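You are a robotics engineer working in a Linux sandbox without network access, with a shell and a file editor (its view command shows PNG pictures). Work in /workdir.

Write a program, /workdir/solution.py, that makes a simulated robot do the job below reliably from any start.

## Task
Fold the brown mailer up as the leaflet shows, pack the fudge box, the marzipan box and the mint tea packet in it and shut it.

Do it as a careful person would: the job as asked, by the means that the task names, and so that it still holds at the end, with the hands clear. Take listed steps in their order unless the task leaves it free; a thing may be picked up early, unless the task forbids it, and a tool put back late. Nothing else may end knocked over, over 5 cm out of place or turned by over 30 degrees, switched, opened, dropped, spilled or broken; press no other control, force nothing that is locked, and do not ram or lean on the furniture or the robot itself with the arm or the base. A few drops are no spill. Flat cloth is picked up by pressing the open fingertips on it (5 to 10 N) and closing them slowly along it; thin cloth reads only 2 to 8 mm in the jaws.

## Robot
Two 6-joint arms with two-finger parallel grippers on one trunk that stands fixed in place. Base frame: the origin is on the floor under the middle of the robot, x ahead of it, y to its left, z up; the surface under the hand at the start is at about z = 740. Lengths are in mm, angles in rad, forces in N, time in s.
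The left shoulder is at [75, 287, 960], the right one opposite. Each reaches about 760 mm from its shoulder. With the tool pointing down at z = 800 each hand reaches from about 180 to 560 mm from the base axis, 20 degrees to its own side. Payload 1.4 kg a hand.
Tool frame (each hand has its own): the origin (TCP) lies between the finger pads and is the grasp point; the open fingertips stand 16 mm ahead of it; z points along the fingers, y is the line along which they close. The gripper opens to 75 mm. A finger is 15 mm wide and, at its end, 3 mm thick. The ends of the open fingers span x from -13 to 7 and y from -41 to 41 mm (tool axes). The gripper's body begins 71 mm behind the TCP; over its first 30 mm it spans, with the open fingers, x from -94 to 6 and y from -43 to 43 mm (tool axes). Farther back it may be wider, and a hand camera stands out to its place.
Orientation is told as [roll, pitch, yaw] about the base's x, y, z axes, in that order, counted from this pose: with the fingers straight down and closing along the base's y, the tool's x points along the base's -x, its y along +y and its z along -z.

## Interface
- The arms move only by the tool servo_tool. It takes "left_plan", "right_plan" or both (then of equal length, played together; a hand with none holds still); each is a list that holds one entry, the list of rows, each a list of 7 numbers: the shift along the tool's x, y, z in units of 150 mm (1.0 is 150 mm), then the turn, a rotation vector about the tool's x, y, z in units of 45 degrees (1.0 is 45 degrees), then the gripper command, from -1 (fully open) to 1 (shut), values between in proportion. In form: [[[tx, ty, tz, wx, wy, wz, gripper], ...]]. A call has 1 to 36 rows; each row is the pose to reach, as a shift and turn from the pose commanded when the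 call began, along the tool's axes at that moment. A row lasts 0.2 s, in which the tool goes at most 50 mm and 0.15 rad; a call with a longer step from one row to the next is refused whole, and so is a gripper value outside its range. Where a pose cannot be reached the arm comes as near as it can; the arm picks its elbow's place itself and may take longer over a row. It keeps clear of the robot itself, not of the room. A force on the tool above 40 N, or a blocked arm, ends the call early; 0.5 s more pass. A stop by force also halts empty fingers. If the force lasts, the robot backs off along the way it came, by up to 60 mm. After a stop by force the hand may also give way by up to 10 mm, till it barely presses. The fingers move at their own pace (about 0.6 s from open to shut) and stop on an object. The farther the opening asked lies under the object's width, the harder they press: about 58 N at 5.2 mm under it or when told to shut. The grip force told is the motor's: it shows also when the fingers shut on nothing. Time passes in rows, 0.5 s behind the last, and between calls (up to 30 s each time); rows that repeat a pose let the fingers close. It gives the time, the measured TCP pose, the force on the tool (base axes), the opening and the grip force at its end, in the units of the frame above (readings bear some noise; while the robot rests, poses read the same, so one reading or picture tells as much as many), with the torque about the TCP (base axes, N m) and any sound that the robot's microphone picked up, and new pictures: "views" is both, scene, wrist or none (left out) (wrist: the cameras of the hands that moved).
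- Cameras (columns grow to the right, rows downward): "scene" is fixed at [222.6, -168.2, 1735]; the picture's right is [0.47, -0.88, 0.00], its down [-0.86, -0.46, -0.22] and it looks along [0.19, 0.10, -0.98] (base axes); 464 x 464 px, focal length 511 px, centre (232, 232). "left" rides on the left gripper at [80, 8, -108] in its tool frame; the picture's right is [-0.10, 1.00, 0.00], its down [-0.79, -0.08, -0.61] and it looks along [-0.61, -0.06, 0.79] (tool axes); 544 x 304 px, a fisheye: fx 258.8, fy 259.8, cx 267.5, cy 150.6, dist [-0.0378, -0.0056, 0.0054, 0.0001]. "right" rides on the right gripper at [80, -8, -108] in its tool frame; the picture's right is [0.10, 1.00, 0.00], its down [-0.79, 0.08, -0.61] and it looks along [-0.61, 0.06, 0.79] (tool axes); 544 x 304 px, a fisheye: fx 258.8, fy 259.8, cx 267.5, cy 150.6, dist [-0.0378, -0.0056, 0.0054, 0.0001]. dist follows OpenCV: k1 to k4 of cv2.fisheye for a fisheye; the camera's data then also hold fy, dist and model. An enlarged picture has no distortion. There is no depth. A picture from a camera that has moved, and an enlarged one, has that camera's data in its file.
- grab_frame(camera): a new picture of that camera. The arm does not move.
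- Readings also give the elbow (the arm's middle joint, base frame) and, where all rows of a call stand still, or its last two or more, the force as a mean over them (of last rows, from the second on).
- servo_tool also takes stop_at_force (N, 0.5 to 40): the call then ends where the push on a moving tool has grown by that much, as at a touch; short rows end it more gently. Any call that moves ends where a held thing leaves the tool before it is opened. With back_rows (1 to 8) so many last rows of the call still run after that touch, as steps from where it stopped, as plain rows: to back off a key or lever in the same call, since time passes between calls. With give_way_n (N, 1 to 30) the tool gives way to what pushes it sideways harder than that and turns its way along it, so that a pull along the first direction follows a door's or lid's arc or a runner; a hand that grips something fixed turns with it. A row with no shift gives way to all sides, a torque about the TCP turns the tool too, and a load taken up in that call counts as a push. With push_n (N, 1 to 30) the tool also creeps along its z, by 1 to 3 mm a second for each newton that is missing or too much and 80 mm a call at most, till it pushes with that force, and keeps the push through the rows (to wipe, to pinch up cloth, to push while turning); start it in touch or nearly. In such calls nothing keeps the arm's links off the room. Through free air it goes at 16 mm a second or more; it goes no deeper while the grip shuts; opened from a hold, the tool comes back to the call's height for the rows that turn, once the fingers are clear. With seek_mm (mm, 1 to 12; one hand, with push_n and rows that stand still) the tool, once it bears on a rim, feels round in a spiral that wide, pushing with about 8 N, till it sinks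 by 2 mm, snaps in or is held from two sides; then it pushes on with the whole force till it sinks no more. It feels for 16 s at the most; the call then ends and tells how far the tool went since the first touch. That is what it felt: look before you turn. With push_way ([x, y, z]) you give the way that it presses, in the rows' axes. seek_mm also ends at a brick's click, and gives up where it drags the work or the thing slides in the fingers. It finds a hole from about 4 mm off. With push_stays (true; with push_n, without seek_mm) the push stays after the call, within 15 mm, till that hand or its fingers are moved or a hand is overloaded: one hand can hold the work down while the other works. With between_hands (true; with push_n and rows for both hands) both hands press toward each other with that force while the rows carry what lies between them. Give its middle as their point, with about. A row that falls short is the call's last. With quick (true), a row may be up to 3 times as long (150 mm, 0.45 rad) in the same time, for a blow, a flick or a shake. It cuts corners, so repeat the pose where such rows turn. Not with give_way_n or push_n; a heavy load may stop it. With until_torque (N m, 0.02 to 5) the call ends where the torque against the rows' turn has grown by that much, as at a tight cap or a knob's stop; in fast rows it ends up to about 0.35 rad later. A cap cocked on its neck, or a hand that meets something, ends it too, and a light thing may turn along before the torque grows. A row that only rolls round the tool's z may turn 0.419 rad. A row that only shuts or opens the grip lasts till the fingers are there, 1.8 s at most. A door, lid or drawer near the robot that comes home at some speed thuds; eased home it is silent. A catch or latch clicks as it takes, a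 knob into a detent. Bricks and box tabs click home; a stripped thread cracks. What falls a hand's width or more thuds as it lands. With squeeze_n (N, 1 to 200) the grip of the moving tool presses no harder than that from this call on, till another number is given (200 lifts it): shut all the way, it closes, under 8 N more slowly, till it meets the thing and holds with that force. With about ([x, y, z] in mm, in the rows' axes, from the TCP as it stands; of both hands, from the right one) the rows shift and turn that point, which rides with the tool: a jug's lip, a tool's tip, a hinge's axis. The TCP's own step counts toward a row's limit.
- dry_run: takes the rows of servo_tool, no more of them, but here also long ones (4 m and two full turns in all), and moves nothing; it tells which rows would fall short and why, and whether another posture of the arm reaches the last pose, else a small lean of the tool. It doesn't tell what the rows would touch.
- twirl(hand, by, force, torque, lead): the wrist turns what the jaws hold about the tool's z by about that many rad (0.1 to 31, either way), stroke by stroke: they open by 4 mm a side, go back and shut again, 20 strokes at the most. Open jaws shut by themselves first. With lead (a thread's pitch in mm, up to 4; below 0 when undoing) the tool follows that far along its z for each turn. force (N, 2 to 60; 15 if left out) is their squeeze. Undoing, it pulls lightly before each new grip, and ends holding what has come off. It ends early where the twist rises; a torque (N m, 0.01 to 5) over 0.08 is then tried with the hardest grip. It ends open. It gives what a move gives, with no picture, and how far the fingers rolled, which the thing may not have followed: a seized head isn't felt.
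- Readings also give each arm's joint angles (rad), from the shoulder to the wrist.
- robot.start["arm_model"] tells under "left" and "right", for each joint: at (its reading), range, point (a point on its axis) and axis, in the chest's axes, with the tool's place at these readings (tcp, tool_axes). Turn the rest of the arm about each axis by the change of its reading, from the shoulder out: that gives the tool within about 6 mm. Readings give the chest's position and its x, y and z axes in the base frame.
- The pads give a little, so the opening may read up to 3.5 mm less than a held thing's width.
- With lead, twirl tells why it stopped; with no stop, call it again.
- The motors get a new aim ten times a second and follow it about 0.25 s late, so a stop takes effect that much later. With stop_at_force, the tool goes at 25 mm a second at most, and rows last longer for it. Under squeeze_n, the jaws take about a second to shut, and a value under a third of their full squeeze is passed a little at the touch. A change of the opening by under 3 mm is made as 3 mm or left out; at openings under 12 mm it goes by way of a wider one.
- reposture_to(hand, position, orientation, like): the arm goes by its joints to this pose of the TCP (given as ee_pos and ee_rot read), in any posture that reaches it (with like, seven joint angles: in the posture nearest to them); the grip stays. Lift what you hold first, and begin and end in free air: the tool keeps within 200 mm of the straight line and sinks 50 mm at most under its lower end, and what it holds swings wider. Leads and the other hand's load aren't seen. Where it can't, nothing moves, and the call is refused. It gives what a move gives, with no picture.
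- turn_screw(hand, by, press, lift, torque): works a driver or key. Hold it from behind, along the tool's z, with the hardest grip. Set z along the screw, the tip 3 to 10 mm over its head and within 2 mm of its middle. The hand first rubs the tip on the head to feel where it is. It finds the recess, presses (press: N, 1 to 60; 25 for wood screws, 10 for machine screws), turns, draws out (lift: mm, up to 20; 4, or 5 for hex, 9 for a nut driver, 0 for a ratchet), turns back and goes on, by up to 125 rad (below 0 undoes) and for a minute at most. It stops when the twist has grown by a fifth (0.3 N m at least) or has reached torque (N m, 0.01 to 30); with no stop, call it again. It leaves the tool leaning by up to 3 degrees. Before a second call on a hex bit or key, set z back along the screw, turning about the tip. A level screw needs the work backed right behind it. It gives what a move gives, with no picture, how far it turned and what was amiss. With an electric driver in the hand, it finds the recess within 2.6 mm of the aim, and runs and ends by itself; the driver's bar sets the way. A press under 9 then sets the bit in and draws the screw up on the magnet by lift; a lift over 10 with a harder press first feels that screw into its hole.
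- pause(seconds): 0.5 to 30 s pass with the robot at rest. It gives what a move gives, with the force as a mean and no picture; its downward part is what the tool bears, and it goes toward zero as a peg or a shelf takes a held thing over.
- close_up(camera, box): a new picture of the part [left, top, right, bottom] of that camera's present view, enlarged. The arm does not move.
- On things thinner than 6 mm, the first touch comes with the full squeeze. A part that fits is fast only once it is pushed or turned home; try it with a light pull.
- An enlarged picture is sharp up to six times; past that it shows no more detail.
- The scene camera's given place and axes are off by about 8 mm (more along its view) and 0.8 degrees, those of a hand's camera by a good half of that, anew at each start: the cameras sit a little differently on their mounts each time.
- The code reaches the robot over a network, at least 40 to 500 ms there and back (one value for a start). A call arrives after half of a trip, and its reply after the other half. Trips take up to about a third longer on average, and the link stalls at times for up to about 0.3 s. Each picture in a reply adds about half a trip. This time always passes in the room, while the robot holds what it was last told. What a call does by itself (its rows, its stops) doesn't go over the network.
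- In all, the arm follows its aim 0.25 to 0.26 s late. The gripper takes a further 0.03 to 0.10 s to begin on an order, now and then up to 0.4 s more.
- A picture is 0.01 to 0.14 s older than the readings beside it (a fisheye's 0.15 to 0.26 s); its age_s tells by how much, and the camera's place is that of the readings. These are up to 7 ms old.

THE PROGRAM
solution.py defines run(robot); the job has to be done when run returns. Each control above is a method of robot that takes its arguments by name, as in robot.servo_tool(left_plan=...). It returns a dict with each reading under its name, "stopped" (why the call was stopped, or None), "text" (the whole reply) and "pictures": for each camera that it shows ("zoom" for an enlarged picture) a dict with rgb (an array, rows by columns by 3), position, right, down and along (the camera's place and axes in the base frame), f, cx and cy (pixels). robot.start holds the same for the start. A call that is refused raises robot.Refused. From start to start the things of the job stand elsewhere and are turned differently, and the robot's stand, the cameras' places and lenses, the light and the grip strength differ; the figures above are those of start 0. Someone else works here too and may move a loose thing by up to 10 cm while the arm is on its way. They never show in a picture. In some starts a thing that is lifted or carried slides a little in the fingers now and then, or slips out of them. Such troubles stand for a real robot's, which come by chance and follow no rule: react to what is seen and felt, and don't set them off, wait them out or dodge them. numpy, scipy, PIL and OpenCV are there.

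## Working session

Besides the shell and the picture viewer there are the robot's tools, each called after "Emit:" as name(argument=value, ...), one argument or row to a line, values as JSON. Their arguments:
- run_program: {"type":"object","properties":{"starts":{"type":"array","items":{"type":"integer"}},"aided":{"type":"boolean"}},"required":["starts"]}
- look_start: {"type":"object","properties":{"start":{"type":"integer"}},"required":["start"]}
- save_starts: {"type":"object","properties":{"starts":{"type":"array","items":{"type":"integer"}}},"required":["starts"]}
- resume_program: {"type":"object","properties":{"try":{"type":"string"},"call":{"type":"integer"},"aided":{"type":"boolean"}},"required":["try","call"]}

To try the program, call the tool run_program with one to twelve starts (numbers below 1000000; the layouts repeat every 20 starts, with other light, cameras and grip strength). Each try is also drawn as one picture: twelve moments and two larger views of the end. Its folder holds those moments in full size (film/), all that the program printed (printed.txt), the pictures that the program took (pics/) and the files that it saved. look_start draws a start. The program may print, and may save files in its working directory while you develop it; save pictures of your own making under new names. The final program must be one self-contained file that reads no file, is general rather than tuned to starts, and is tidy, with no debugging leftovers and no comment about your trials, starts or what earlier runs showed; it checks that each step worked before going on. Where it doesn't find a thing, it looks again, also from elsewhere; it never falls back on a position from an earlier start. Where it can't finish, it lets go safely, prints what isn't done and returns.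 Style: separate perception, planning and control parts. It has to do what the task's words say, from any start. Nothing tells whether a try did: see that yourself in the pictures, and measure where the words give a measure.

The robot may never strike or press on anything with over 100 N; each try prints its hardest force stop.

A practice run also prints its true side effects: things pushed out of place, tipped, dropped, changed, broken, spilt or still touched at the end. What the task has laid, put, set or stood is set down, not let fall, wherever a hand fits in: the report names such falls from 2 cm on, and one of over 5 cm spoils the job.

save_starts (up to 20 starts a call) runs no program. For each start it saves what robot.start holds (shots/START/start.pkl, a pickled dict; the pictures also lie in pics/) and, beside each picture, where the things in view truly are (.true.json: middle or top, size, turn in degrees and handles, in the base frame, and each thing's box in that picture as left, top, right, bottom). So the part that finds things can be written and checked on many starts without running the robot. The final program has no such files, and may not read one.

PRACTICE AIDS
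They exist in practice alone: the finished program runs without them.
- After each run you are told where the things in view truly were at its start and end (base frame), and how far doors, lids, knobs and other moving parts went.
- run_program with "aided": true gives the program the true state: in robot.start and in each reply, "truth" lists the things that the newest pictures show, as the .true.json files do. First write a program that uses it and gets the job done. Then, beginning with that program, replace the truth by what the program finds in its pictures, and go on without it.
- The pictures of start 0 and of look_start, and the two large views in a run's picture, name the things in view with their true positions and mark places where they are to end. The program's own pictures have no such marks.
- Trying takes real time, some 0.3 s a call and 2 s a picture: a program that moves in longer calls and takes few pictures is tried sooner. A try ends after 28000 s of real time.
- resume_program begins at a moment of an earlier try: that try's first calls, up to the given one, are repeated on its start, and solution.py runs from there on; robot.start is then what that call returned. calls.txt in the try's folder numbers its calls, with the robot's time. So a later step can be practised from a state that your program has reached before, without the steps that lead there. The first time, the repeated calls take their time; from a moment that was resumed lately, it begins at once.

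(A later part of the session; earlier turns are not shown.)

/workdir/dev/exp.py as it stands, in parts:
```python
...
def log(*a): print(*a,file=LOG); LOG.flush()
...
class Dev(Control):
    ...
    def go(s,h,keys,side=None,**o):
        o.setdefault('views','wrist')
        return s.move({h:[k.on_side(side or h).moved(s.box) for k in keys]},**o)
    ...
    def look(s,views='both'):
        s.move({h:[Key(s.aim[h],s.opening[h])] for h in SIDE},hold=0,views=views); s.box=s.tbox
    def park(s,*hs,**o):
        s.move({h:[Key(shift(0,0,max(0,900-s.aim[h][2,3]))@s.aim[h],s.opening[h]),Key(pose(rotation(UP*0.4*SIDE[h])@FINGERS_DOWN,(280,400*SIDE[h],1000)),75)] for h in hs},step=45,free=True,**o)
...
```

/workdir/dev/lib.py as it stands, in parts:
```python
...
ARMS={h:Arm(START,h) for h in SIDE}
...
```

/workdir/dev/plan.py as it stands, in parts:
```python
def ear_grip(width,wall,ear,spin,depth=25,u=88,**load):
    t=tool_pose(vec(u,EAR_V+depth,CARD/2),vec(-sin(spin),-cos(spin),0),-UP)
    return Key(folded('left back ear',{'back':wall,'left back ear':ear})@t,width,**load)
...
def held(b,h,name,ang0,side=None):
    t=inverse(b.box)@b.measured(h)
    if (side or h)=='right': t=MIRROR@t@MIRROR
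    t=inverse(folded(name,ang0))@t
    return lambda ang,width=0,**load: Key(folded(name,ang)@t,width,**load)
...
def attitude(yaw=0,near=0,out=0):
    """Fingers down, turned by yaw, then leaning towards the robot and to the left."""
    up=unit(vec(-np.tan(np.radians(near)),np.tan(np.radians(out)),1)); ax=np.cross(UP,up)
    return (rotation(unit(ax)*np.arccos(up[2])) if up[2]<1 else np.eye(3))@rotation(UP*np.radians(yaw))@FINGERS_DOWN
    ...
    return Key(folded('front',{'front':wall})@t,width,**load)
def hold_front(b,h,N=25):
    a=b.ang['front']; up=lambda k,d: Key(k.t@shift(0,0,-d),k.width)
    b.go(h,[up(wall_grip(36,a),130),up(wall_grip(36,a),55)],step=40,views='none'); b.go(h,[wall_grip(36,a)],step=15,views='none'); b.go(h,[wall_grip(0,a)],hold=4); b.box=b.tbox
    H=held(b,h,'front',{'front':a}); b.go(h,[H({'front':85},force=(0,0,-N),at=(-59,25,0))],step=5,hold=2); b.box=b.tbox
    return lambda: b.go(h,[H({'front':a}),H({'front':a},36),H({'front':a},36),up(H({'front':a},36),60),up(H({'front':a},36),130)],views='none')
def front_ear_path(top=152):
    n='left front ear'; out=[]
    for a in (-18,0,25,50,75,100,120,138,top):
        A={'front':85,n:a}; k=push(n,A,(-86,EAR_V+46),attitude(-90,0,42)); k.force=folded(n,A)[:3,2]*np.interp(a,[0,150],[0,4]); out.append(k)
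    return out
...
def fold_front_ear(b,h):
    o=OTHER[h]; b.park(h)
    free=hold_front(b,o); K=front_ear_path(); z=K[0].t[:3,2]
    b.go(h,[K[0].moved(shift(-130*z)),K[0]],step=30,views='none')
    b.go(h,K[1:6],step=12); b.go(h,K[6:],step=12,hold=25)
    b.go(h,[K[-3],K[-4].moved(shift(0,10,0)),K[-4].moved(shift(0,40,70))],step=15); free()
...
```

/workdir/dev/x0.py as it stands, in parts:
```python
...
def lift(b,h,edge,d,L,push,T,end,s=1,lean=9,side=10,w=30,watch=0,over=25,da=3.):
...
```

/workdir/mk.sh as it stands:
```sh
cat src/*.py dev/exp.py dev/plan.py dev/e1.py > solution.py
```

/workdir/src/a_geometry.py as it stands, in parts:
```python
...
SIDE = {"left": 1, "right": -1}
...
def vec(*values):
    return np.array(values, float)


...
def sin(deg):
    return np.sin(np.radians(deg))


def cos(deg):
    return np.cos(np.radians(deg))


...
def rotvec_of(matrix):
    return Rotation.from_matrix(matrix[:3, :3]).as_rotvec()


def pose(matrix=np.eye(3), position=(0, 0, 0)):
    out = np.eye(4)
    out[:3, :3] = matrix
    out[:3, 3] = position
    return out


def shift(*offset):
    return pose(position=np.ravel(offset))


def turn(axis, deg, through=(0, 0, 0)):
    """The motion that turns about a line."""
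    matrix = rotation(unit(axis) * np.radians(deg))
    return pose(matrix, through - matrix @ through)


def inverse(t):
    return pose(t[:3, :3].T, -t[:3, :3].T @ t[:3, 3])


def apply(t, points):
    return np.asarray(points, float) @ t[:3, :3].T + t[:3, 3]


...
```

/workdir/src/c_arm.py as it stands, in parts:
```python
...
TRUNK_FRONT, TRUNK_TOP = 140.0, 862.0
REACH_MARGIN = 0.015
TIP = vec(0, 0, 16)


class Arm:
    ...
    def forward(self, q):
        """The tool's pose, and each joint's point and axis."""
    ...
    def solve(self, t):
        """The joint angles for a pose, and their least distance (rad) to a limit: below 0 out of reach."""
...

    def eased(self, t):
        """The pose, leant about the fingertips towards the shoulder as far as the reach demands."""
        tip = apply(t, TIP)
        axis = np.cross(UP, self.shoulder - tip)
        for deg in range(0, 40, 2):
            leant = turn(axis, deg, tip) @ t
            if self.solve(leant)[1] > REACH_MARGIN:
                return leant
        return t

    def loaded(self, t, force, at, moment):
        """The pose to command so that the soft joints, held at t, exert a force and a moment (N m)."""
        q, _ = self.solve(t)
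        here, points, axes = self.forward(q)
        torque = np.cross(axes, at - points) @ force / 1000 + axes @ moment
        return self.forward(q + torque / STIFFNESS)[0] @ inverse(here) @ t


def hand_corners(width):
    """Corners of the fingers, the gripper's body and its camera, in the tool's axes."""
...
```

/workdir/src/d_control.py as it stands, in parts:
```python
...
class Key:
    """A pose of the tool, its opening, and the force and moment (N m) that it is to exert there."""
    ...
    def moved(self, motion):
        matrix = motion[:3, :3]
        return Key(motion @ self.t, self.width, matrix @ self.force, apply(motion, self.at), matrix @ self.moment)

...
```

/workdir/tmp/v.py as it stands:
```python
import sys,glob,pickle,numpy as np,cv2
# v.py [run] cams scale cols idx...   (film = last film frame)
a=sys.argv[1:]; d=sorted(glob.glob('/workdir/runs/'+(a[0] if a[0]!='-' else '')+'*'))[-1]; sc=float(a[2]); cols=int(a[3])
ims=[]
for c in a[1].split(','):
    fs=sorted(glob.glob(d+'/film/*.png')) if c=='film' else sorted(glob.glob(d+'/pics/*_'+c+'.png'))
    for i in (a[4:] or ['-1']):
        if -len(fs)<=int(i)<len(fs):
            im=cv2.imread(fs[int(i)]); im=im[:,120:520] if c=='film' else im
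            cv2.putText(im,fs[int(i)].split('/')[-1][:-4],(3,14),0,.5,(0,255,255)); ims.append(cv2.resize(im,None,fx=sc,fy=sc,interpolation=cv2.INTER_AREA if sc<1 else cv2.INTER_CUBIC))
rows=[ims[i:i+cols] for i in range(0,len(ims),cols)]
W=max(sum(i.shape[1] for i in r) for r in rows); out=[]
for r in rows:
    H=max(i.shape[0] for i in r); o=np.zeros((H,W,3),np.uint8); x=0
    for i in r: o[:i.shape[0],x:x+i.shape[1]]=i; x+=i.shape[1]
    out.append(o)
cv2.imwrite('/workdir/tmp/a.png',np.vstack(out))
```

Emit:
resume_program(
  try="052_start5",
  call=74,
  aided=true,
)

```text
start 5: the program ran to its end; ended at 230 s after 14 calls; force stops 0; side effects: none; picture: runs/055_start5/film.png
truly, at the start (base frame, mm): brown mailer middle [386.0, 24.0, 741.0], turned -97.0 degrees; fudge box middle [598.0, 234.0, 749.0], turned -13.0 degrees; brown mailer inside top [390.0, 23.0, 743.0], turned -97.0 degrees; marzipan box middle [415.0, -254.0, 749.0], turned -15.0 degrees; mint tea packet middle [544.0, -218.0, 749.0], turned 103.0 degrees; waste strainer middle [361.0, 481.0, 765.0], turned -90.0 degrees; waste bowl middle [361.0, 571.0, 780.0], turned -90.0 degrees; brown mailer right inner wall middle [362.0, -169.0, 741.0], turned to 0.0 degrees (shut 90.0, open 0.0); brown mailer right front ear middle [283.0, -80.0, 741.0], turned to -0.0 degrees (shut 90.0, open 0.0); brown mailer right wall top middle [366.0, -135.0, 741.0], turned to 0.0 degrees (shut 90.0, open 0.0); brown mailer right outer wall middle [370.0, -100.0, 741.0], turned to -0.0 degrees (shut 90.0, open 0.0); thumb screw middle [451.0, 481.0, 779.0], turned -90.0 degrees; brown mailer right back ear middle [460.0, -103.0, 741.0], turned to 0.0 degrees (shut 90.0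, open 0.0); waste gasket middle [451.0, 571.0, 765.0], turned -90.0 degrees; brown mailer front wall middle [297.0, 35.0, 741.0], turned to 0.0 degrees (shut 90.0, open 0.0); long slat middle [461.0, -353.0, 770.0], turned -180.0 degrees
truly, at the end (base frame, mm): brown mailer middle [338.0, 33.0, 741.0], turned -99.0 degrees; fudge box middle [598.0, 234.0, 749.0], turned -13.0 degrees; brown mailer inside top [342.0, 33.0, 743.0], turned -99.0 degrees; marzipan box middle [415.0, -254.0, 749.0], turned -15.0 degrees; mint tea packet middle [544.0, -218.0, 749.0], turned 103.0 degrees; brown mailer left front ear middle [290.0, 158.0, 771.0], turned to 0.0 degrees (shut 90.0, open 0.0); brown mailer front wall middle [272.0, 43.0, 772.0], turned to 76.3 degrees (shut 90.0, open 0.0); brown mailer left outer wall middle [356.0, 157.0, 742.0], turned to 0.3 degrees (shut 90.0, open 0.0); brown mailer left back ear middle [415.0, 115.0, 781.0], turned to 86.1 degrees (shut 90.0, open 0.0); brown mailer left wall top middle [362.0, 191.0, 742.0], turned to 0.1 degrees (shut 90.0, open 0.0); brown mailer left inner wall middle [367.0, 225.0, 742.0], turned to 0.0 degrees (shut 90.0, open 0.0); brown mailer right front ear middle [255.0, -72.0, 771.0], turned to 0.1 degrees (shut 90.0, open 0.0); brown mailer back wall middle [420.0, 21.0, 763.0], turned to 42.3 degrees (shut 90.0, open 0.0); brown mailer right back ear middle [388.0, -66.0, 781.0], turned to 87.8 degrees (shut 90.0, open 0.0); brown mailer right outer wall middle [320.0, -90.0, 742.0], turned to 0.1 degrees (shut 90.0, open 0.0); brown mailer left lid wing middle [501.0, 115.0, 823.0], turned to 0.1 degrees (shut 90.0, open 0.0)
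truly, parts that move: brown mailer right inner wall turns from 90 (shut) to 0 (open) degrees: 0 at the start, 0 to 0 on the way, 0 at the end; brown mailer right front ear turns from 90 (shut) to 0 (open) degrees: -0 at the start, -0 to 0.1 on the way, 0.1 at the end; brown mailer right wall top turns from 90 (shut) to 0 (open) degrees: 0 at the start, 0 to 0 on the way, -0 at the end; brown mailer right outer wall turns from 90 (shut) to 0 (open) degrees: -0 at the start, -0 to 0.2 on the way, 0.1 at the end; brown mailer right back ear turns from 90 (shut) to 0 (open) degrees: 0 at the start, 0 to 87.9 on the way, 87.8 at the end; brown mailer front wall turns from 90 (shut) to 0 (open) degrees: 0 at the start, 0 to 131.9 on the way, 76.3 at the end; brown mailer left outer wall turns from 90 (shut) to 0 (open) degrees: -0 at the start, -0 to 0.3 on the way, 0.3 at the end; brown mailer left back ear turns from 90 (shut) to 0 (open) degrees: 86.2 at the start, 86.1 to 86.2 on the way, 86.1 at the end
```

```bash
cd /workdir && ./lg "" 150 | tail -n +4
```

```text
77 R[-1 -437 244] r1 F[0 0 1] w75/0 M[343 34 742]-8 t0
78 L[111 42 73] r3 F[-7 3 1] w0/36 M[343 34 742]-8 t0
79 L[158 42 10] r1 F[-7 3 3] w0/36 M[362 32 783]-8 t44
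80 L[162 42 136] r1 F[1 0 -3] w0/36 M[362 32 783]-8 t44
81 L[-90 59 145] r1 F[0 -1 2] w45/0 M[362 32 783]-8 t44
82 L[-49 37 102] r1 F[-4 3 2] w45/0 M[362 32 783]-8 t44
83 L[-48 35 104] r1 F[-3 3 2] w2/52 M[360 32 782]-8 t42
84 L[-70 36 37] r3 F[-2 2 3] w2/51 M[342 36 744]-7 t2 front=72
85 L[-34 33 27] r1 F[-3 2 6] w2/52 M[349 31 741]-7 t0 front=132
86 L[-71 36 35] r3 F[1 0 1] w2/52 M[332 35 742]-9 t0 front=85
87 L[-76 57 99] r1 F[0 -2 -3] w36/0 M[338 33 741]-9 t0 front=76
88 L[-77 58 98] r1 F[0 -1 -3] w36/0 R[18 -436 244] r1 F[0 0 1] w75/0 M[338 33 741]-9 t0
```

```bash
cd /workdir
cat >> dev/plan.py <<'E'
def hold_back(b,h,near=40,N=24):
    n='left back ear'; a=b.ang[h+' back ear']; t0=b.ang['back']
    def E(w,back=0):
        k=ear_grip(w,t0,a,44,depth=33,u=87); k.t=k.t@shift(0,0,-back); return k
    b.go(h,[E(30,90),E(30,50)],views='none',free=True); b.go(h,[E(30)],step=12,views='none'); b.go(h,[E(0)],hold=4); b.box=b.tbox
    H=held(b,h,n,{'back':t0,n:a}); pad=vec(-4,0,5); top=44+near
    def K(t,N,M):
        p=apply(H({'back':t,n:90}).t,pad); R=H({'back':min(t,top),n:90}).t[:3,:3]
        return Key(pose(R,p-R@pad),0,force=(0,0,-N),at=p,moment=(0,-M,0))
    b.go(h,[K(t0+5,8,.05),K(65,14,.1),K(top,18,.1)],step=6)
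    b.go(h,[K(90,N,0)],squeeze_n=22,hold=3); b.go(h,[K(90,N,0)],squeeze_n=200,hold=3); b.box=b.tbox
E
cat > dev/e1.py <<'E'
def main(b):
    b.look()
    for h in SIDE: fold_front_ear(b,h)
    b.park('right'); b.look(); hold_back(b,'left')
    b.look()
E
sh mk.sh
```

```text
(no output)
```

Emit:
resume_program(
  try="055_start5",
  call=88,
  aided=true,
)

```text
start 5: the program ran to its end; ended at 283 s after 17 calls; force stops 0; side effects: gift box front is still touched; picture: runs/056_start5/film.png
truly, at the start (base frame, mm): brown mailer middle [386.0, 24.0, 741.0], turned -97.0 degrees; fudge box middle [598.0, 234.0, 749.0], turned -13.0 degrees; brown mailer inside top [390.0, 23.0, 743.0], turned -97.0 degrees; marzipan box middle [415.0, -254.0, 749.0], turned -15.0 degrees; mint tea packet middle [544.0, -218.0, 749.0], turned 103.0 degrees; waste strainer middle [361.0, 481.0, 765.0], turned -90.0 degrees; waste bowl middle [361.0, 571.0, 780.0], turned -90.0 degrees; brown mailer right inner wall middle [362.0, -169.0, 741.0], turned to 0.0 degrees (shut 90.0, open 0.0); brown mailer right front ear middle [283.0, -80.0, 741.0], turned to -0.0 degrees (shut 90.0, open 0.0); brown mailer right wall top middle [366.0, -135.0, 741.0], turned to 0.0 degrees (shut 90.0, open 0.0); brown mailer right outer wall middle [370.0, -100.0, 741.0], turned to -0.0 degrees (shut 90.0, open 0.0); thumb screw middle [451.0, 481.0, 779.0], turned -90.0 degrees; brown mailer right back ear middle [460.0, -103.0, 741.0], turned to 0.0 degrees (shut 90.0, open 0.0); waste gasket middle [451.0, 571.0, 765.0], turned -90.0 degrees; brown mailer front wall middle [297.0, 35.0, 741.0], turned to 0.0 degrees (shut 90.0, open 0.0); long slat middle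 [461.0, -353.0, 770.0], turned -180.0 degrees
truly, at the end (base frame, mm): brown mailer middle [338.0, 30.0, 742.0], turned -100.0 degrees; fudge box middle [598.0, 234.0, 749.0], turned -13.0 degrees; brown mailer inside top [341.0, 29.0, 743.0], turned -100.0 degrees; marzipan box middle [415.0, -254.0, 749.0], turned -15.0 degrees; mint tea packet middle [544.0, -218.0, 749.0], turned 103.0 degrees; brown mailer front wall middle [277.0, 40.0, 773.0], turned to 84.8 degrees (shut 90.0, open 0.0); brown mailer left front ear middle [317.0, 121.0, 774.0], turned to 97.9 degrees (shut 90.0, open 0.0); brown mailer right front ear middle [257.0, -74.0, 772.0], turned to 0.1 degrees (shut 90.0, open 0.0); brown mailer left outer wall middle [358.0, 153.0, 742.0], turned to 0.2 degrees (shut 90.0, open 0.0); brown mailer right inner wall middle [305.0, -161.0, 742.0], turned to 0.0 degrees (shut 90.0, open 0.0); brown mailer right wall top middle [311.0, -128.0, 742.0], turned to -0.0 degrees (shut 90.0, open 0.0); brown mailer left back ear middle [416.0, 110.0, 781.0], turned to 86.0 degrees (shut 90.0, open 0.0); brown mailer left wall top middle [364.0, 188.0, 742.0], turned to 0.1 degrees (shut 90.0, open 0.0); brown mailer right outer wall middle [317.0, -93.0, 742.0], turned to 0.4 degrees (shut 90.0, open 0.0); brown mailer back wall middle [419.0, 16.0, 763.0], turned to 42.3 degrees (shut 90.0, open 0.0); brown mailer left inner wall middle [370.0, 221.0, 742.0], turned to 0.0 degrees (shut 90.0, open 0.0)
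truly, parts that move: brown mailer right inner wall turns from 90 (shut) to 0 (open) degrees: 0 at the start, 0 to 0 on the way, 0 at the end; brown mailer right front ear turns from 90 (shut) to 0 (open) degrees: -0 at the start, -0 to 0.1 on the way, 0.1 at the end; brown mailer right wall top turns from 90 (shut) to 0 (open) degrees: 0 at the start, 0 to 0 on the way, -0 at the end; brown mailer right outer wall turns from 90 (shut) to 0 (open) degrees: -0 at the start, -0 to 0.4 on the way, 0.4 at the end; brown mailer right back ear turns from 90 (shut) to 0 (open) degrees: 0 at the start, 0 to 87.9 on the way, 87.8 at the end; brown mailer front wall turns from 90 (shut) to 0 (open) degrees: 0 at the start, 0 to 131.9 on the way, 84.8 at the end; brown mailer left outer wall turns from 90 (shut) to 0 (open) degrees: -0 at the start, -0 to 0.3 on the way, 0.2 at the end; brown mailer left back ear turns from 90 (shut) to 0 (open) degrees: 86.2 at the start, 86 to 86.2 on the way, 86 at the end
```

```bash
cd /workdir && ./lg "" 130 | tail -n +4; python3 tmp/v.py - film,left,right 0.8 3
```

```text
91 R[-79 -53 77] r0 F[-3 -4 1] w36/0 M[338 33 741]-9 t0
92 R[-67 -26 31] r0 F[-2 -4 2] w36/0 M[338 33 741]-9 t0
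93 R[-66 -25 31] r0 F[-2 -3 3] w2/52 M[339 33 742]-9 t0 front=74
94 R[-65 -33 27] r10 F[-3 -2 23] w2/52 M[340 31 742]-10 t0 front=81
95 L[-90 131 27] r1 F[0 0 2] w0/40 M[340 31 742]-10 t0
96 L[-19 86 33] r1 F[-4 1 2] w0/40 Lfe=100 M[340 31 742]-10 t0
97 L[-52 48 30] r0 F[5 0 -2] w0/40 Lfe=168 M[340 31 742]-10 t0
98 L[-19 123 102] r1 F[0 -1 -4] w0/40 Lfe=98 M[340 31 742]-10 t0
99 R[-95 -83 143] r1 F[1 1 -2] w36/0 M[339 32 741]-9 t0 front=76
100 R[18 -433 243] r1 F[-3 0 -1] w75/0 M[339 32 741]-9 t0
101 L[-84 50 76] r1 F[0 0 3] w36/0 M[339 32 741]-9 t0
102 L[-70 24 28] r1 F[-3 2 3] w36/0 M[339 32 741]-9 t0
103 L[-68 23 30] r1 F[0 1 2] w2/51 M[338 30 742]-10 t0
104 L[-66 27 27] r8 F[-1 2 21] w2/52 M[338 30 742]-10 t0 front=85
105 R[-88 -183 88] r0 F[0 0 3] w0/40 M[338 30 742]-10 t0 {'right hand out of re': "row 18 (row 18: the arm would meet the robot's
```

View /workdir/tmp/a.png

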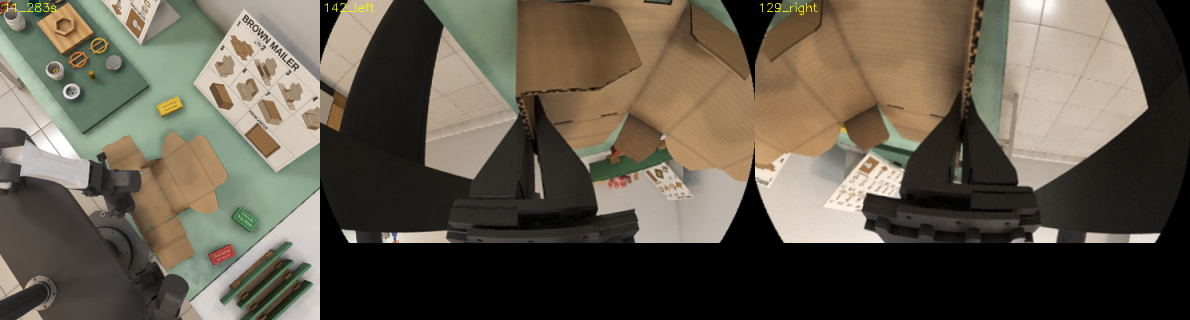

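```bash
cd /workdir && python3 - <<'E'
s=open('src/c_arm.py').read()
a=s.index('    def eased'); e=s.index('    def loaded')
s=s[:a]+'''    def room(self, t):
        """How far (rad) a pose stays from the joints' limits and from the trunk; below 0 it is out of reach."""
        q, margin = self.solve(t)
        points = np.vstack([apply(t, hand_corners(40)), self.forward(q)[1][3:5]])
        radii = np.r_[np.zeros(len(points) - 2), 59, 49]
        gaps = np.hypot(np.maximum(points[:, 0] - TRUNK_FRONT, 0), np.maximum(points[:, 2] - TRUNK_TOP, 0)) - radii
        return min(margin, (gaps.min() - 6) / 200)

    def eased(self, t):
        """The pose, leant about the fingertips as little as the reach demands."""
        if self.room(t) > REACH_MARGIN:
            return t
        tip = apply(t, TIP)
        for deg in range(3, 40, 3):
            best = max((turn(vec(cos(way), sin(way), 0), deg, tip) @ t for way in range(0, 360, 45)), key=self.room)
            if self.room(best) > REACH_MARGIN:
                return best
        return t

'''+s[e:]
open('src/c_arm.py','w').write(s)
s=open('dev/plan.py').read()
s=s.replace("attitude(-90,0,42)); k.force","attitude(-90,0,np.interp(a,[25,120],[20,42]))); k.force")
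open('dev/plan.py','w').write(s)
E
cat > dev/e1.py <<'E'
def main(b):
    b.look(); fold_front_ear(b,'right')
    b.park('right'); b.look(); hold_back(b,'left')
    b.look()
E
sh mk.sh
```

```text
(no output)
```

Emit:
resume_program(
  try="056_start5",
  call=99,
  aided=true,
)

```text
start 5: the program ran to its end; ended at 284 s after 7 calls; force stops 0; side effects: gift box front is still touched; picture: runs/057_start5/film.png
truly, at the start (base frame, mm): brown mailer middle [386.0, 24.0, 741.0], turned -97.0 degrees; fudge box middle [598.0, 234.0, 749.0], turned -13.0 degrees; brown mailer inside top [390.0, 23.0, 743.0], turned -97.0 degrees; marzipan box middle [415.0, -254.0, 749.0], turned -15.0 degrees; mint tea packet middle [544.0, -218.0, 749.0], turned 103.0 degrees; waste strainer middle [361.0, 481.0, 765.0], turned -90.0 degrees; waste bowl middle [361.0, 571.0, 780.0], turned -90.0 degrees; brown mailer right inner wall middle [362.0, -169.0, 741.0], turned to 0.0 degrees (shut 90.0, open 0.0); brown mailer right front ear middle [283.0, -80.0, 741.0], turned to -0.0 degrees (shut 90.0, open 0.0); brown mailer right wall top middle [366.0, -135.0, 741.0], turned to 0.0 degrees (shut 90.0, open 0.0); brown mailer right outer wall middle [370.0, -100.0, 741.0], turned to -0.0 degrees (shut 90.0, open 0.0); thumb screw middle [451.0, 481.0, 779.0], turned -90.0 degrees; brown mailer right back ear middle [460.0, -103.0, 741.0], turned to 0.0 degrees (shut 90.0, open 0.0); waste gasket middle [451.0, 571.0, 765.0], turned -90.0 degrees; brown mailer front wall middle [297.0, 35.0, 741.0], turned to 0.0 degrees (shut 90.0, open 0.0); long slat middle [461.0, -353.0, 770.0], turned -180.0 degrees
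truly, at the end (base frame, mm): brown mailer middle [336.0, 31.0, 742.0], turned -99.0 degrees; fudge box middle [598.0, 234.0, 749.0], turned -13.0 degrees; brown mailer inside top [340.0, 30.0, 743.0], turned -99.0 degrees; marzipan box middle [415.0, -254.0, 749.0], turned -15.0 degrees; mint tea packet middle [544.0, -218.0, 749.0], turned 103.0 degrees; brown mailer front wall middle [275.0, 40.0, 773.0], turned to 84.8 degrees (shut 90.0, open 0.0); brown mailer right front ear middle [257.0, -75.0, 772.0], turned to 0.1 degrees (shut 90.0, open 0.0); brown mailer left front ear middle [314.0, 122.0, 774.0], turned to 97.9 degrees (shut 90.0, open 0.0); brown mailer right wall top middle [312.0, -127.0, 742.0], turned to -0.0 degrees (shut 90.0, open 0.0); brown mailer right outer wall middle [317.0, -93.0, 742.0], turned to 0.3 degrees (shut 90.0, open 0.0); brown mailer left outer wall middle [355.0, 154.0, 742.0], turned to 0.1 degrees (shut 90.0, open 0.0); brown mailer right inner wall middle [306.0, -161.0, 742.0], turned to 0.0 degrees (shut 90.0, open 0.0); brown mailer left back ear middle [413.0, 112.0, 781.0], turned to 86.0 degrees (shut 90.0, open 0.0); brown mailer left wall top middle [360.0, 189.0, 742.0], turned to 0.1 degrees (shut 90.0, open 0.0); brown mailer back wall middle [417.0, 18.0, 763.0], turned to 42.2 degrees (shut 90.0, open 0.0); brown mailer right back ear middle [385.0, -69.0, 781.0], turned to 87.8 degrees (shut 90.0, open 0.0)
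truly, parts that move: brown mailer right inner wall turns from 90 (shut) to 0 (open) degrees: 0 at the start, 0 to 0 on the way, 0 at the end; brown mailer right front ear turns from 90 (shut) to 0 (open) degrees: -0 at the start, -0 to 0.1 on the way, 0.1 at the end; brown mailer right wall top turns from 90 (shut) to 0 (open) degrees: 0 at the start, 0 to 0 on the way, -0 at the end; brown mailer right outer wall turns from 90 (shut) to 0 (open) degrees: -0 at the start, -0 to 0.3 on the way, 0.3 at the end; brown mailer right back ear turns from 90 (shut) to 0 (open) degrees: 0 at the start, 0 to 87.8 on the way, 87.8 at the end; brown mailer front wall turns from 90 (shut) to 0 (open) degrees: 0 at the start, 0 to 84.8 on the way, 84.8 at the end; brown mailer left front ear turns from 90 (shut) to 0 (open) degrees: 0 at the start, 0 to 168.1 on the way, 97.9 at the end; brown mailer left outer wall turns from 90 (shut) to 0 (open) degrees: 0.3 at the start, 0.1 to 0.3 on the way, 0.1 at the end
```

```bash
cd /workdir && ./lg "" 130 | tail -n +7; python3 tmp/v.py - film,left,right 0.8 3
```

```text
105 L[-67 28 26] r8 F[-2 0 22] w2/52 M[336 31 742]-9 t0 front=85
106 R[-90 -144 58] r0 F[2 0 2] w0/40 M[336 31 742]-9 t0 {'right hand out of re': "row 19 (row 19: the arm would meet the robot's b
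```

View /workdir/tmp/a.png

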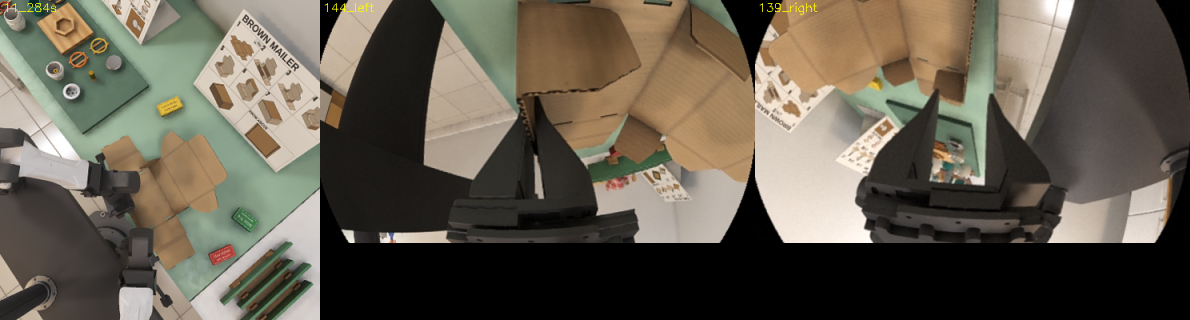

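```bash
cd /workdir && cat > dev/e1.py <<'E'
import re
def main(b):
    b.park('left','right'); h='left'; out=[]
    for yaw,near,o in ((0,0,0),(0,20,0),(0,35,0),(0,50,0),(0,32,25),(-90,0,0),(-90,0,20),(-90,0,42),(-90,20,20),(-90,40,20),(-90,-15,20),(-45,0,20),(90,0,0)):
        R=attitude(yaw,near,o); row=[]
        for y,z in ((0,770),(100,770),(200,770),(100,830)):
            xs=np.arange(365,185,-5); T=[pose(R,vec(x,y,z)-R@TIP) for x in xs]
            r=b.robot.dry_run(left_plan=[[[*((inverse(b.aim[h])@t)[:3,3]/150),*(rotvec_of(inverse(b.aim[h])@t)/(np.pi/4)),1] for t in T]])
            m=re.findall(r'row (\d+): ([^;]*)',r['text']); m=[(int(a),w) for a,w in m]
            mine=[x for x,t in zip(xs,T) if b.arms[h].room(t)<0]
            row.append('%s%s/%s'%(xs[m[0][0]-1] if m else '-','' if not m or 'body' in m[0][1] else m[0][1][:8],mine[0] if mine else '-'))
        log(yaw,near,o,*row,';')
E
sh mk.sh
```

```text
(no output)
```

Emit:
run_program(
  starts=[5],
  aided=true,
)

```text
start 5: the program ran to its end; ended at 6 s after 53 calls; force stops 0; side effects: none; picture: runs/058_start5/film.png
truly, at the start (base frame, mm): brown mailer middle [386.0, 24.0, 741.0], turned -97.0 degrees; fudge box middle [598.0, 234.0, 749.0], turned -13.0 degrees; brown mailer inside top [390.0, 23.0, 743.0], turned -97.0 degrees; marzipan box middle [415.0, -254.0, 749.0], turned -15.0 degrees; mint tea packet middle [544.0, -218.0, 749.0], turned 103.0 degrees; waste strainer middle [361.0, 481.0, 765.0], turned -90.0 degrees; waste bowl middle [361.0, 571.0, 780.0], turned -90.0 degrees; brown mailer right inner wall middle [362.0, -169.0, 741.0], turned to 0.0 degrees (shut 90.0, open 0.0); brown mailer right front ear middle [283.0, -80.0,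 741.0], turned to -0.0 degrees (shut 90.0, open 0.0); brown mailer right wall top middle [366.0, -135.0, 741.0], turned to 0.0 degrees (shut 90.0, open 0.0); brown mailer right outer wall middle [370.0, -100.0, 741.0], turned to -0.0 degrees (shut 90.0, open 0.0); thumb screw middle [451.0, 481.0, 779.0], turned -90.0 degrees; brown mailer right back ear middle [460.0, -103.0, 741.0], turned to 0.0 degrees (shut 90.0, open 0.0); waste gasket middle [451.0, 571.0, 765.0], turned -90.0 degrees; brown mailer front wall middle [297.0, 35.0, 741.0], turned to 0.0 degrees (shut 90.0, open 0.0); long slat middle [461.0, -353.0, 770.0], turned -180.0 degrees
truly, at the end (base frame, mm): brown mailer middle [386.0, 24.0, 741.0], turned -97.0 degrees; fudge box middle [598.0, 234.0, 749.0], turned -13.0 degrees; brown mailer inside top [390.0, 23.0, 743.0], turned -97.0 degrees; marzipan box middle [415.0, -254.0, 749.0], turned -15.0 degrees; mint tea packet middle [544.0, -218.0, 749.0], turned 103.0 degrees; waste strainer middle [361.0, 481.0, 765.0], turned -90.0 degrees; thumb screw middle [451.0, 481.0, 779.0], turned -90.0 degrees; waste bowl middle [361.0, 571.0, 780.0], turned -90.0 degrees; short slat middle [461.0, -393.0, 770.0], turned -180.0 degrees; long slat middle [461.0, -433.0, 770.0], turned -180.0 degrees; long slat middle [461.0, -353.0, 770.0], turned -180.0 degrees; short slat middle [461.0, -473.0, 770.0], turned -180.0 degrees; slat stand middle [461.0, -413.0, 752.0], turned -90.0 degrees; waste gasket middle [451.0, 571.0, 765.0], turned -90.0 degrees; brown mailer left inner wall middle [411.0, 217.0, 741.0], turned to 0.0 degrees (shut 90.0, open 0.0); waste cover middle [541.0, 481.0, 765.0], turned -90.0 degrees
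truly, parts that move: brown mailer right inner wall turns from 90 (shut) to 0 (open) degrees: 0 at the start, 0 to 0 on the way, 0 at the end; brown mailer right front ear turns from 90 (shut) to 0 (open) degrees: -0 at the start, -0 to -0 on the way, -0 at the end; brown mailer right wall top turns from 90 (shut) to 0 (open) degrees: 0 at the start, 0 to 0 on the way, 0 at the end; brown mailer right outer wall turns from 90 (shut) to 0 (open) degrees: -0 at the start, -0 to -0 on the way, -0 at the end; brown mailer right back ear turns from 90 (shut) to 0 (open) degrees: 0 at the start, 0 to 0 on the way, 0 at the end; brown mailer front wall turns from 90 (shut) to 0 (open) degrees: 0 at the start, 0 to 0 on the way, 0 at the end; brown mailer left inner wall turns from 90 (shut) to 0 (open) degrees: 0 at the start, 0 to 0 on the way, 0 at the end
```

```bash
cd /workdir && cat runs/058*/log.txt
```

```text
#2.2  L[-151.  362.  244.] r1 F[-3. -1. -3.] w75/0 R[ -53. -435.  244.] r1 F[-5.  2. -3.] w75/0   M[386.  24. 741.]-7 t0 
0 0 0 -/- -/- -/- -/- ;
0 20 0 290/280 290/280 290/280 -/- ;
0 35 0 325/315 320/315 320/315 -/- ;
0 50 0 330/330 330/330 330/330 330/330 ;
0 32 25 315/310 315/310 315/310 190/- ;
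-90 0 0 220/190 220/190 220/190 205/- ;
-90 0 20 220/190 220/190 220/190 205/- ;
-90 0 42 220/190 220/190 220/190 210/- ;
-90 20 20 250/225 250/225 250/225 230/- ;
-90 40 20 270/265 270/265 290joint 3 /295 260/230 ;
-90 -15 20 205/- 205/- 205/- 200/- ;
-45 0 20 210/195 210/195 210/195 195/- ;
90 0 0 365joint 6 /365 340joint 6 /350 220/190 340joint 6 /350 ;
```

```bash
cd /workdir && python3 - <<'E'
s=open('src/c_arm.py').read()
s=s.replace('''        points = np.vstack([apply(t, hand_corners(40)), self.forward(q)[1][3:5]])
        radii = np.r_[np.zeros(len(points) - 2), 59, 49]
''','''        points = np.vstack([apply(t, HAND_BALLS[:, :3]), self.forward(q)[1][3:5]])
        radii = np.r_[HAND_BALLS[:, 3], 59, 49]
''').replace('(gaps.min() - 6) / 200','gaps.min() / 200').replace('TIP = vec(0, 0, 16)','''TIP = vec(0, 0, 16)
HAND_BALLS = np.array([(x, s * y, z, radius) for s in (1, -1) for x, y, z, radius in
                       ((-10, 42, -15, 26), (-40, 20, -85, 60), (100, 28, -108, 12), (100, 28, -142, 12))], float)''')
open('src/c_arm.py','w').write(s)
E
python3 - <<'E'
exec(open('/workdir/dev/lib.py').read())
for yaw,near,o in ((0,20,0),(0,35,0),(0,50,0),(0,32,25),(-90,0,0),(-90,0,42),(-90,20,20),(-90,40,20),(-90,-15,20),(-45,0,20)):
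    R=attitude(yaw,near,o); print(yaw,near,o,[max([x for x in range(365,185,-5) if ARMS['left'].room(pose(R,vec(x,y,z)-R@TIP))<0] or [0]) for y,z in ((0,770),(100,830))],end='; ')
E
cat > dev/e1.py <<'E'
def main(b):
    b.look(); fold_front_ear(b,'right')
    b.park('right'); b.look(); hold_back(b,'left')
    b.look()
E
sh mk.sh
```

```text
0 20 0 [285, 0]; 0 35 0 [320, 0]; 0 50 0 [335, 335]; 0 32 25 [315, 290]; -90 0 0 [215, 205]; -90 0 42 [215, 205]; -90 20 20 [250, 215]; -90 40 20 [280, 265]; -90 -15 20 [195, 195]; -45 0 20 [240, 0]; 
```

Emit:
resume_program(
  try="056_start5",
  call=99,
  aided=true,
)

```text
start 5: the program ran to its end; ended at 284 s after 7 calls; force stops 0; side effects: gift box front is still touched; picture: runs/059_start5/film.png
truly, at the start (base frame, mm): brown mailer middle [386.0, 24.0, 741.0], turned -97.0 degrees; fudge box middle [598.0, 234.0, 749.0], turned -13.0 degrees; brown mailer inside top [390.0, 23.0, 743.0], turned -97.0 degrees; marzipan box middle [415.0, -254.0, 749.0], turned -15.0 degrees; mint tea packet middle [544.0, -218.0, 749.0], turned 103.0 degrees; waste strainer middle [361.0, 481.0, 765.0], turned -90.0 degrees; waste bowl middle [361.0, 571.0, 780.0], turned -90.0 degrees; brown mailer right inner wall middle [362.0, -169.0, 741.0], turned to 0.0 degrees (shut 90.0, open 0.0); brown mailer right front ear middle [283.0, -80.0, 741.0], turned to -0.0 degrees (shut 90.0, open 0.0); brown mailer right wall top middle [366.0, -135.0, 741.0], turned to 0.0 degrees (shut 90.0, open 0.0); brown mailer right outer wall middle [370.0, -100.0, 741.0], turned to -0.0 degrees (shut 90.0, open 0.0); thumb screw middle [451.0, 481.0, 779.0], turned -90.0 degrees; brown mailer right back ear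 middle [460.0, -103.0, 741.0], turned to 0.0 degrees (shut 90.0, open 0.0); waste gasket middle [451.0, 571.0, 765.0], turned -90.0 degrees; brown mailer front wall middle [297.0, 35.0, 741.0], turned to 0.0 degrees (shut 90.0, open 0.0); long slat middle [461.0, -353.0, 770.0], turned -180.0 degrees
truly, at the end (base frame, mm): brown mailer middle [336.0, 31.0, 742.0], turned -99.0 degrees; fudge box middle [598.0, 234.0, 749.0], turned -13.0 degrees; brown mailer inside top [340.0, 30.0, 743.0], turned -99.0 degrees; marzipan box middle [415.0, -254.0, 749.0], turned -15.0 degrees; mint tea packet middle [544.0, -218.0, 749.0], turned 103.0 degrees; brown mailer front wall middle [275.0, 40.0, 773.0], turned to 84.9 degrees (shut 90.0, open 0.0); brown mailer right front ear middle [257.0, -74.0, 772.0], turned to 0.1 degrees (shut 90.0, open 0.0); brown mailer left front ear middle [313.0, 122.0, 774.0], turned to 97.9 degrees (shut 90.0, open 0.0); brown mailer right wall top middle [311.0, -127.0, 742.0], turned to -0.0 degrees (shut 90.0, open 0.0); brown mailer right outer wall middle [317.0, -93.0, 742.0], turned to 0.3 degrees (shut 90.0, open 0.0); brown mailer left outer wall middle [355.0, 155.0, 742.0], turned to 0.1 degrees (shut 90.0, open 0.0); brown mailer right inner wall middle [306.0, -161.0, 742.0], turned to -0.0 degrees (shut 90.0, open 0.0); brown mailer left back ear middle [413.0, 112.0, 781.0], turned to 86.0 degrees (shut 90.0, open 0.0); brown mailer left wall top middle [360.0, 189.0, 742.0], turned to 0.1 degrees (shut 90.0, open 0.0); brown mailer back wall middle [417.0, 19.0, 763.0], turned to 42.2 degrees (shut 90.0, open 0.0); brown mailer right back ear middle [385.0, -68.0, 781.0], turned to 87.8 degrees (shut 90.0, open 0.0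)
truly, parts that move: brown mailer right inner wall turns from 90 (shut) to 0 (open) degrees: 0 at the start, 0 to 0 on the way, -0 at the end; brown mailer right front ear turns from 90 (shut) to 0 (open) degrees: -0 at the start, -0 to 0.1 on the way, 0.1 at the end; brown mailer right wall top turns from 90 (shut) to 0 (open) degrees: 0 at the start, 0 to 0 on the way, -0 at the end; brown mailer right outer wall turns from 90 (shut) to 0 (open) degrees: -0 at the start, -0 to 0.3 on the way, 0.3 at the end; brown mailer right back ear turns from 90 (shut) to 0 (open) degrees: 0 at the start, 0 to 87.8 on the way, 87.8 at the end; brown mailer front wall turns from 90 (shut) to 0 (open) degrees: 0 at the start, 0 to 84.9 on the way, 84.9 at the end; brown mailer left front ear turns from 90 (shut) to 0 (open) degrees: 97.9 at the start, 97.9 to 97.9 on the way, 97.9 at the end; brown mailer left outer wall turns from 90 (shut) to 0 (open) degrees: 0.3 at the start, 0.1 to 0.3 on the way, 0.1 at the end
```

```bash
cd /workdir && ./lg "" 130 | tail -n +7
```

```text
105 L[-66 28 26] r7 F[-1 2 20] w2/52 M[336 31 742]-9 t0 front=85
106 R[-90 -144 58] r0 F[1 0 2] w0/40 M[336 31 742]-9 t0 {'right hand out of re': "row 19 (row 19: the arm would meet the robot's b
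```

```bash
cd /workdir && python3 - <<'E'
s=open('src/c_arm.py').read()
s=s.replace('(-10, 42, -15, 26), (-40, 20, -85, 60)','(-10, 42, -15, 32), (-40, 20, -85, 66)')
open('src/c_arm.py','w').write(s)
s=open('dev/plan.py').read()
s=s.replace("def hold_front(b,h,N=25):","def hold_front(b,h,N=25,du=0):").replace("b.go(h,[H({'front':85},force=(0,0,-N),at=(-59,25,0))],step=5,hold=2)","b.box=b.box@shift(du,0,0); b.go(h,[H({'front':a}).moved(shift(0,0,4)),H({'front':85},force=(0,0,-N),at=(-59,25,0))],step=5,hold=2)")
s=s.replace("free=hold_front(b,o);","free=hold_front(b,o,du=355-b.box[0,3]);")
open('dev/plan.py','w').write(s)
E
sh mk.sh
```

```text
(no output)
```

Emit:
resume_program(
  try="056_start5",
  call=99,
  aided=true,
)

```text
start 5: the program ran to its end; ended at 320 s after 20 calls; force stops 0; side effects: gift box left back ear is still touched; picture: runs/060_start5/film.png
truly, at the start (base frame, mm): brown mailer middle [386.0, 24.0, 741.0], turned -97.0 degrees; fudge box middle [598.0, 234.0, 749.0], turned -13.0 degrees; brown mailer inside top [390.0, 23.0, 743.0], turned -97.0 degrees; marzipan box middle [415.0, -254.0, 749.0], turned -15.0 degrees; mint tea packet middle [544.0, -218.0, 749.0], turned 103.0 degrees; waste strainer middle [361.0, 481.0, 765.0], turned -90.0 degrees; waste bowl middle [361.0, 571.0, 780.0], turned -90.0 degrees; brown mailer right inner wall middle [362.0, -169.0, 741.0], turned to 0.0 degrees (shut 90.0, open 0.0); brown mailer right front ear middle [283.0, -80.0, 741.0], turned to -0.0 degrees (shut 90.0, open 0.0); brown mailer right wall top middle [366.0, -135.0, 741.0], turned to 0.0 degrees (shut 90.0, open 0.0); brown mailer right outer wall middle [370.0, -100.0, 741.0], turned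 to -0.0 degrees (shut 90.0, open 0.0); thumb screw middle [451.0, 481.0, 779.0], turned -90.0 degrees; brown mailer right back ear middle [460.0, -103.0, 741.0], turned to 0.0 degrees (shut 90.0, open 0.0); waste gasket middle [451.0, 571.0, 765.0], turned -90.0 degrees; brown mailer front wall middle [297.0, 35.0, 741.0], turned to 0.0 degrees (shut 90.0, open 0.0); long slat middle [461.0, -353.0, 770.0], turned -180.0 degrees
truly, at the end (base frame, mm): brown mailer middle [346.0, 31.0, 741.0], turned -99.0 degrees; fudge box middle [598.0, 234.0, 749.0], turned -13.0 degrees; brown mailer inside top [350.0, 30.0, 743.0], turned -99.0 degrees; marzipan box middle [415.0, -254.0, 749.0], turned -15.0 degrees; mint tea packet middle [544.0, -218.0, 749.0], turned 103.0 degrees; brown mailer left back ear middle [392.0, 115.0, 771.0], turned to 89.3 degrees (shut 90.0, open 0.0); brown mailer left outer wall middle [366.0, 154.0, 742.0], turned to 0.1 degrees (shut 90.0, open 0.0); brown mailer left front ear middle [320.0, 122.0, 777.0], turned to 97.9 degrees (shut 90.0, open 0.0); brown mailer left wall top middle [372.0, 188.0, 742.0], turned to 0.1 degrees (shut 90.0, open 0.0); brown mailer left lid wing middle [416.0, 126.0, 863.0], turned to 0.1 degrees (shut 90.0, open 0.0); brown mailer back wall middle [403.0, 21.0, 773.0], turned to 92.3 degrees (shut 90.0, open 0.0); brown mailer left inner wall middle [377.0, 222.0, 742.0], turned to 0.0 degrees (shut 90.0, open 0.0); brown mailer front wall middle [281.0, 41.0, 772.0], turned to 76.6 degrees (shut 90.0, open 0.0); brown mailer lid middle [400.0, 22.0, 862.0], turned to 0.0 degrees (shut 90.0, open 0.0); brown mailer right back ear middle [363.0, -64.0, 771.0], turned to 87.8 degrees (shut 90.0, open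 0.0); brown mailer right front ear middle [292.0, -49.0, 777.0], turned to 96.5 degrees (shut 90.0, open 0.0)
truly, parts that move: brown mailer right inner wall turns from 90 (shut) to 0 (open) degrees: 0 at the start, 0 to 0 on the way, -0 at the end; brown mailer right front ear turns from 90 (shut) to 0 (open) degrees: -0 at the start, -0 to 165.6 on the way, 96.5 at the end; brown mailer right wall top turns from 90 (shut) to 0 (open) degrees: 0 at the start, 0 to 0 on the way, -0 at the end; brown mailer right outer wall turns from 90 (shut) to 0 (open) degrees: -0 at the start, -0 to 0.8 on the way, 0.7 at the end; brown mailer right back ear turns from 90 (shut) to 0 (open) degrees: 0 at the start, 0 to 87.8 on the way, 87.8 at the end; brown mailer front wall turns from 90 (shut) to 0 (open) degrees: 0 at the start, 0 to 85.9 on the way, 76.6 at the end; brown mailer left front ear turns from 90 (shut) to 0 (open) degrees: 97.9 at the start, 97.9 to 97.9 on the way, 97.9 at the end; brown mailer left outer wall turns from 90 (shut) to 0 (open) degrees: 0.3 at the start, 0.1 to 0.3 on the way, 0.1 at the end
```

```bash
cd /workdir && ./lg "" 130 | tail -n +7
```

```text
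105 L[-70 30 25] r7 F[-2 1 22] w2/52 M[348 31 742]-8 t0 front=86
106 R[-89 -129 28] r1 F[0 -1 2] w0/40 M[348 31 742]-8 t0
107 R[-19 -88 35] r2 F[-3 -2 2] w0/40 M[348 31 742]-8 t0 Rfe=103
108 R[-48 -50 33] r0 F[-1 -4 3] w0/40 M[348 31 742]-8 t0 Rfe=166
109 R[-14 -123 106] r1 F[0 2 -4] w0/40 M[348 31 742]-8 t0 Rfe=96
110 L[-93 86 140] r1 F[-1 -2 -4] w36/0 M[346 31 741]-9 t0 front=77
111 R[-6 -435 243] r1 F[-5 1 -3] w75/0 M[346 31 741]-9 t0
112 L[-93 86 140] r1 F[0 -1 -2] w36/0 R[-6 -435 243] r1 F[-3 2 -3] w75/0 M[346 31 741]-9 t0
113 L[56 92 96] r1 F[0 1 2] w30/0 M[346 31 741]-9 t0
114 L[57 90 45] r1 F[-1 1 3] w30/0 M[346 31 741]-9 t0
115 L[57 91 44] r1 F[7 -2 4] w2/52 M[347 30 742]-9 t0
116 L[25 90 27] r9 F[-4 1 20] w2/52 Lbe=90 M[346 31 742]-9 t0 back=84
117 L[16 91 19] r11 F[-1 2 22] w2/22 M[346 31 741]-9 t0 back=92
118 L[16 90 20] r12 F[-1 2 19] w2/52 M[346 31 741]-9 t0
119 L[17 89 20] r11 F[-1 1 20] w2/52 R[3 -435 243] r1 F[-2 1 -1] w75/0 M[346 31 741]-9 t0
```

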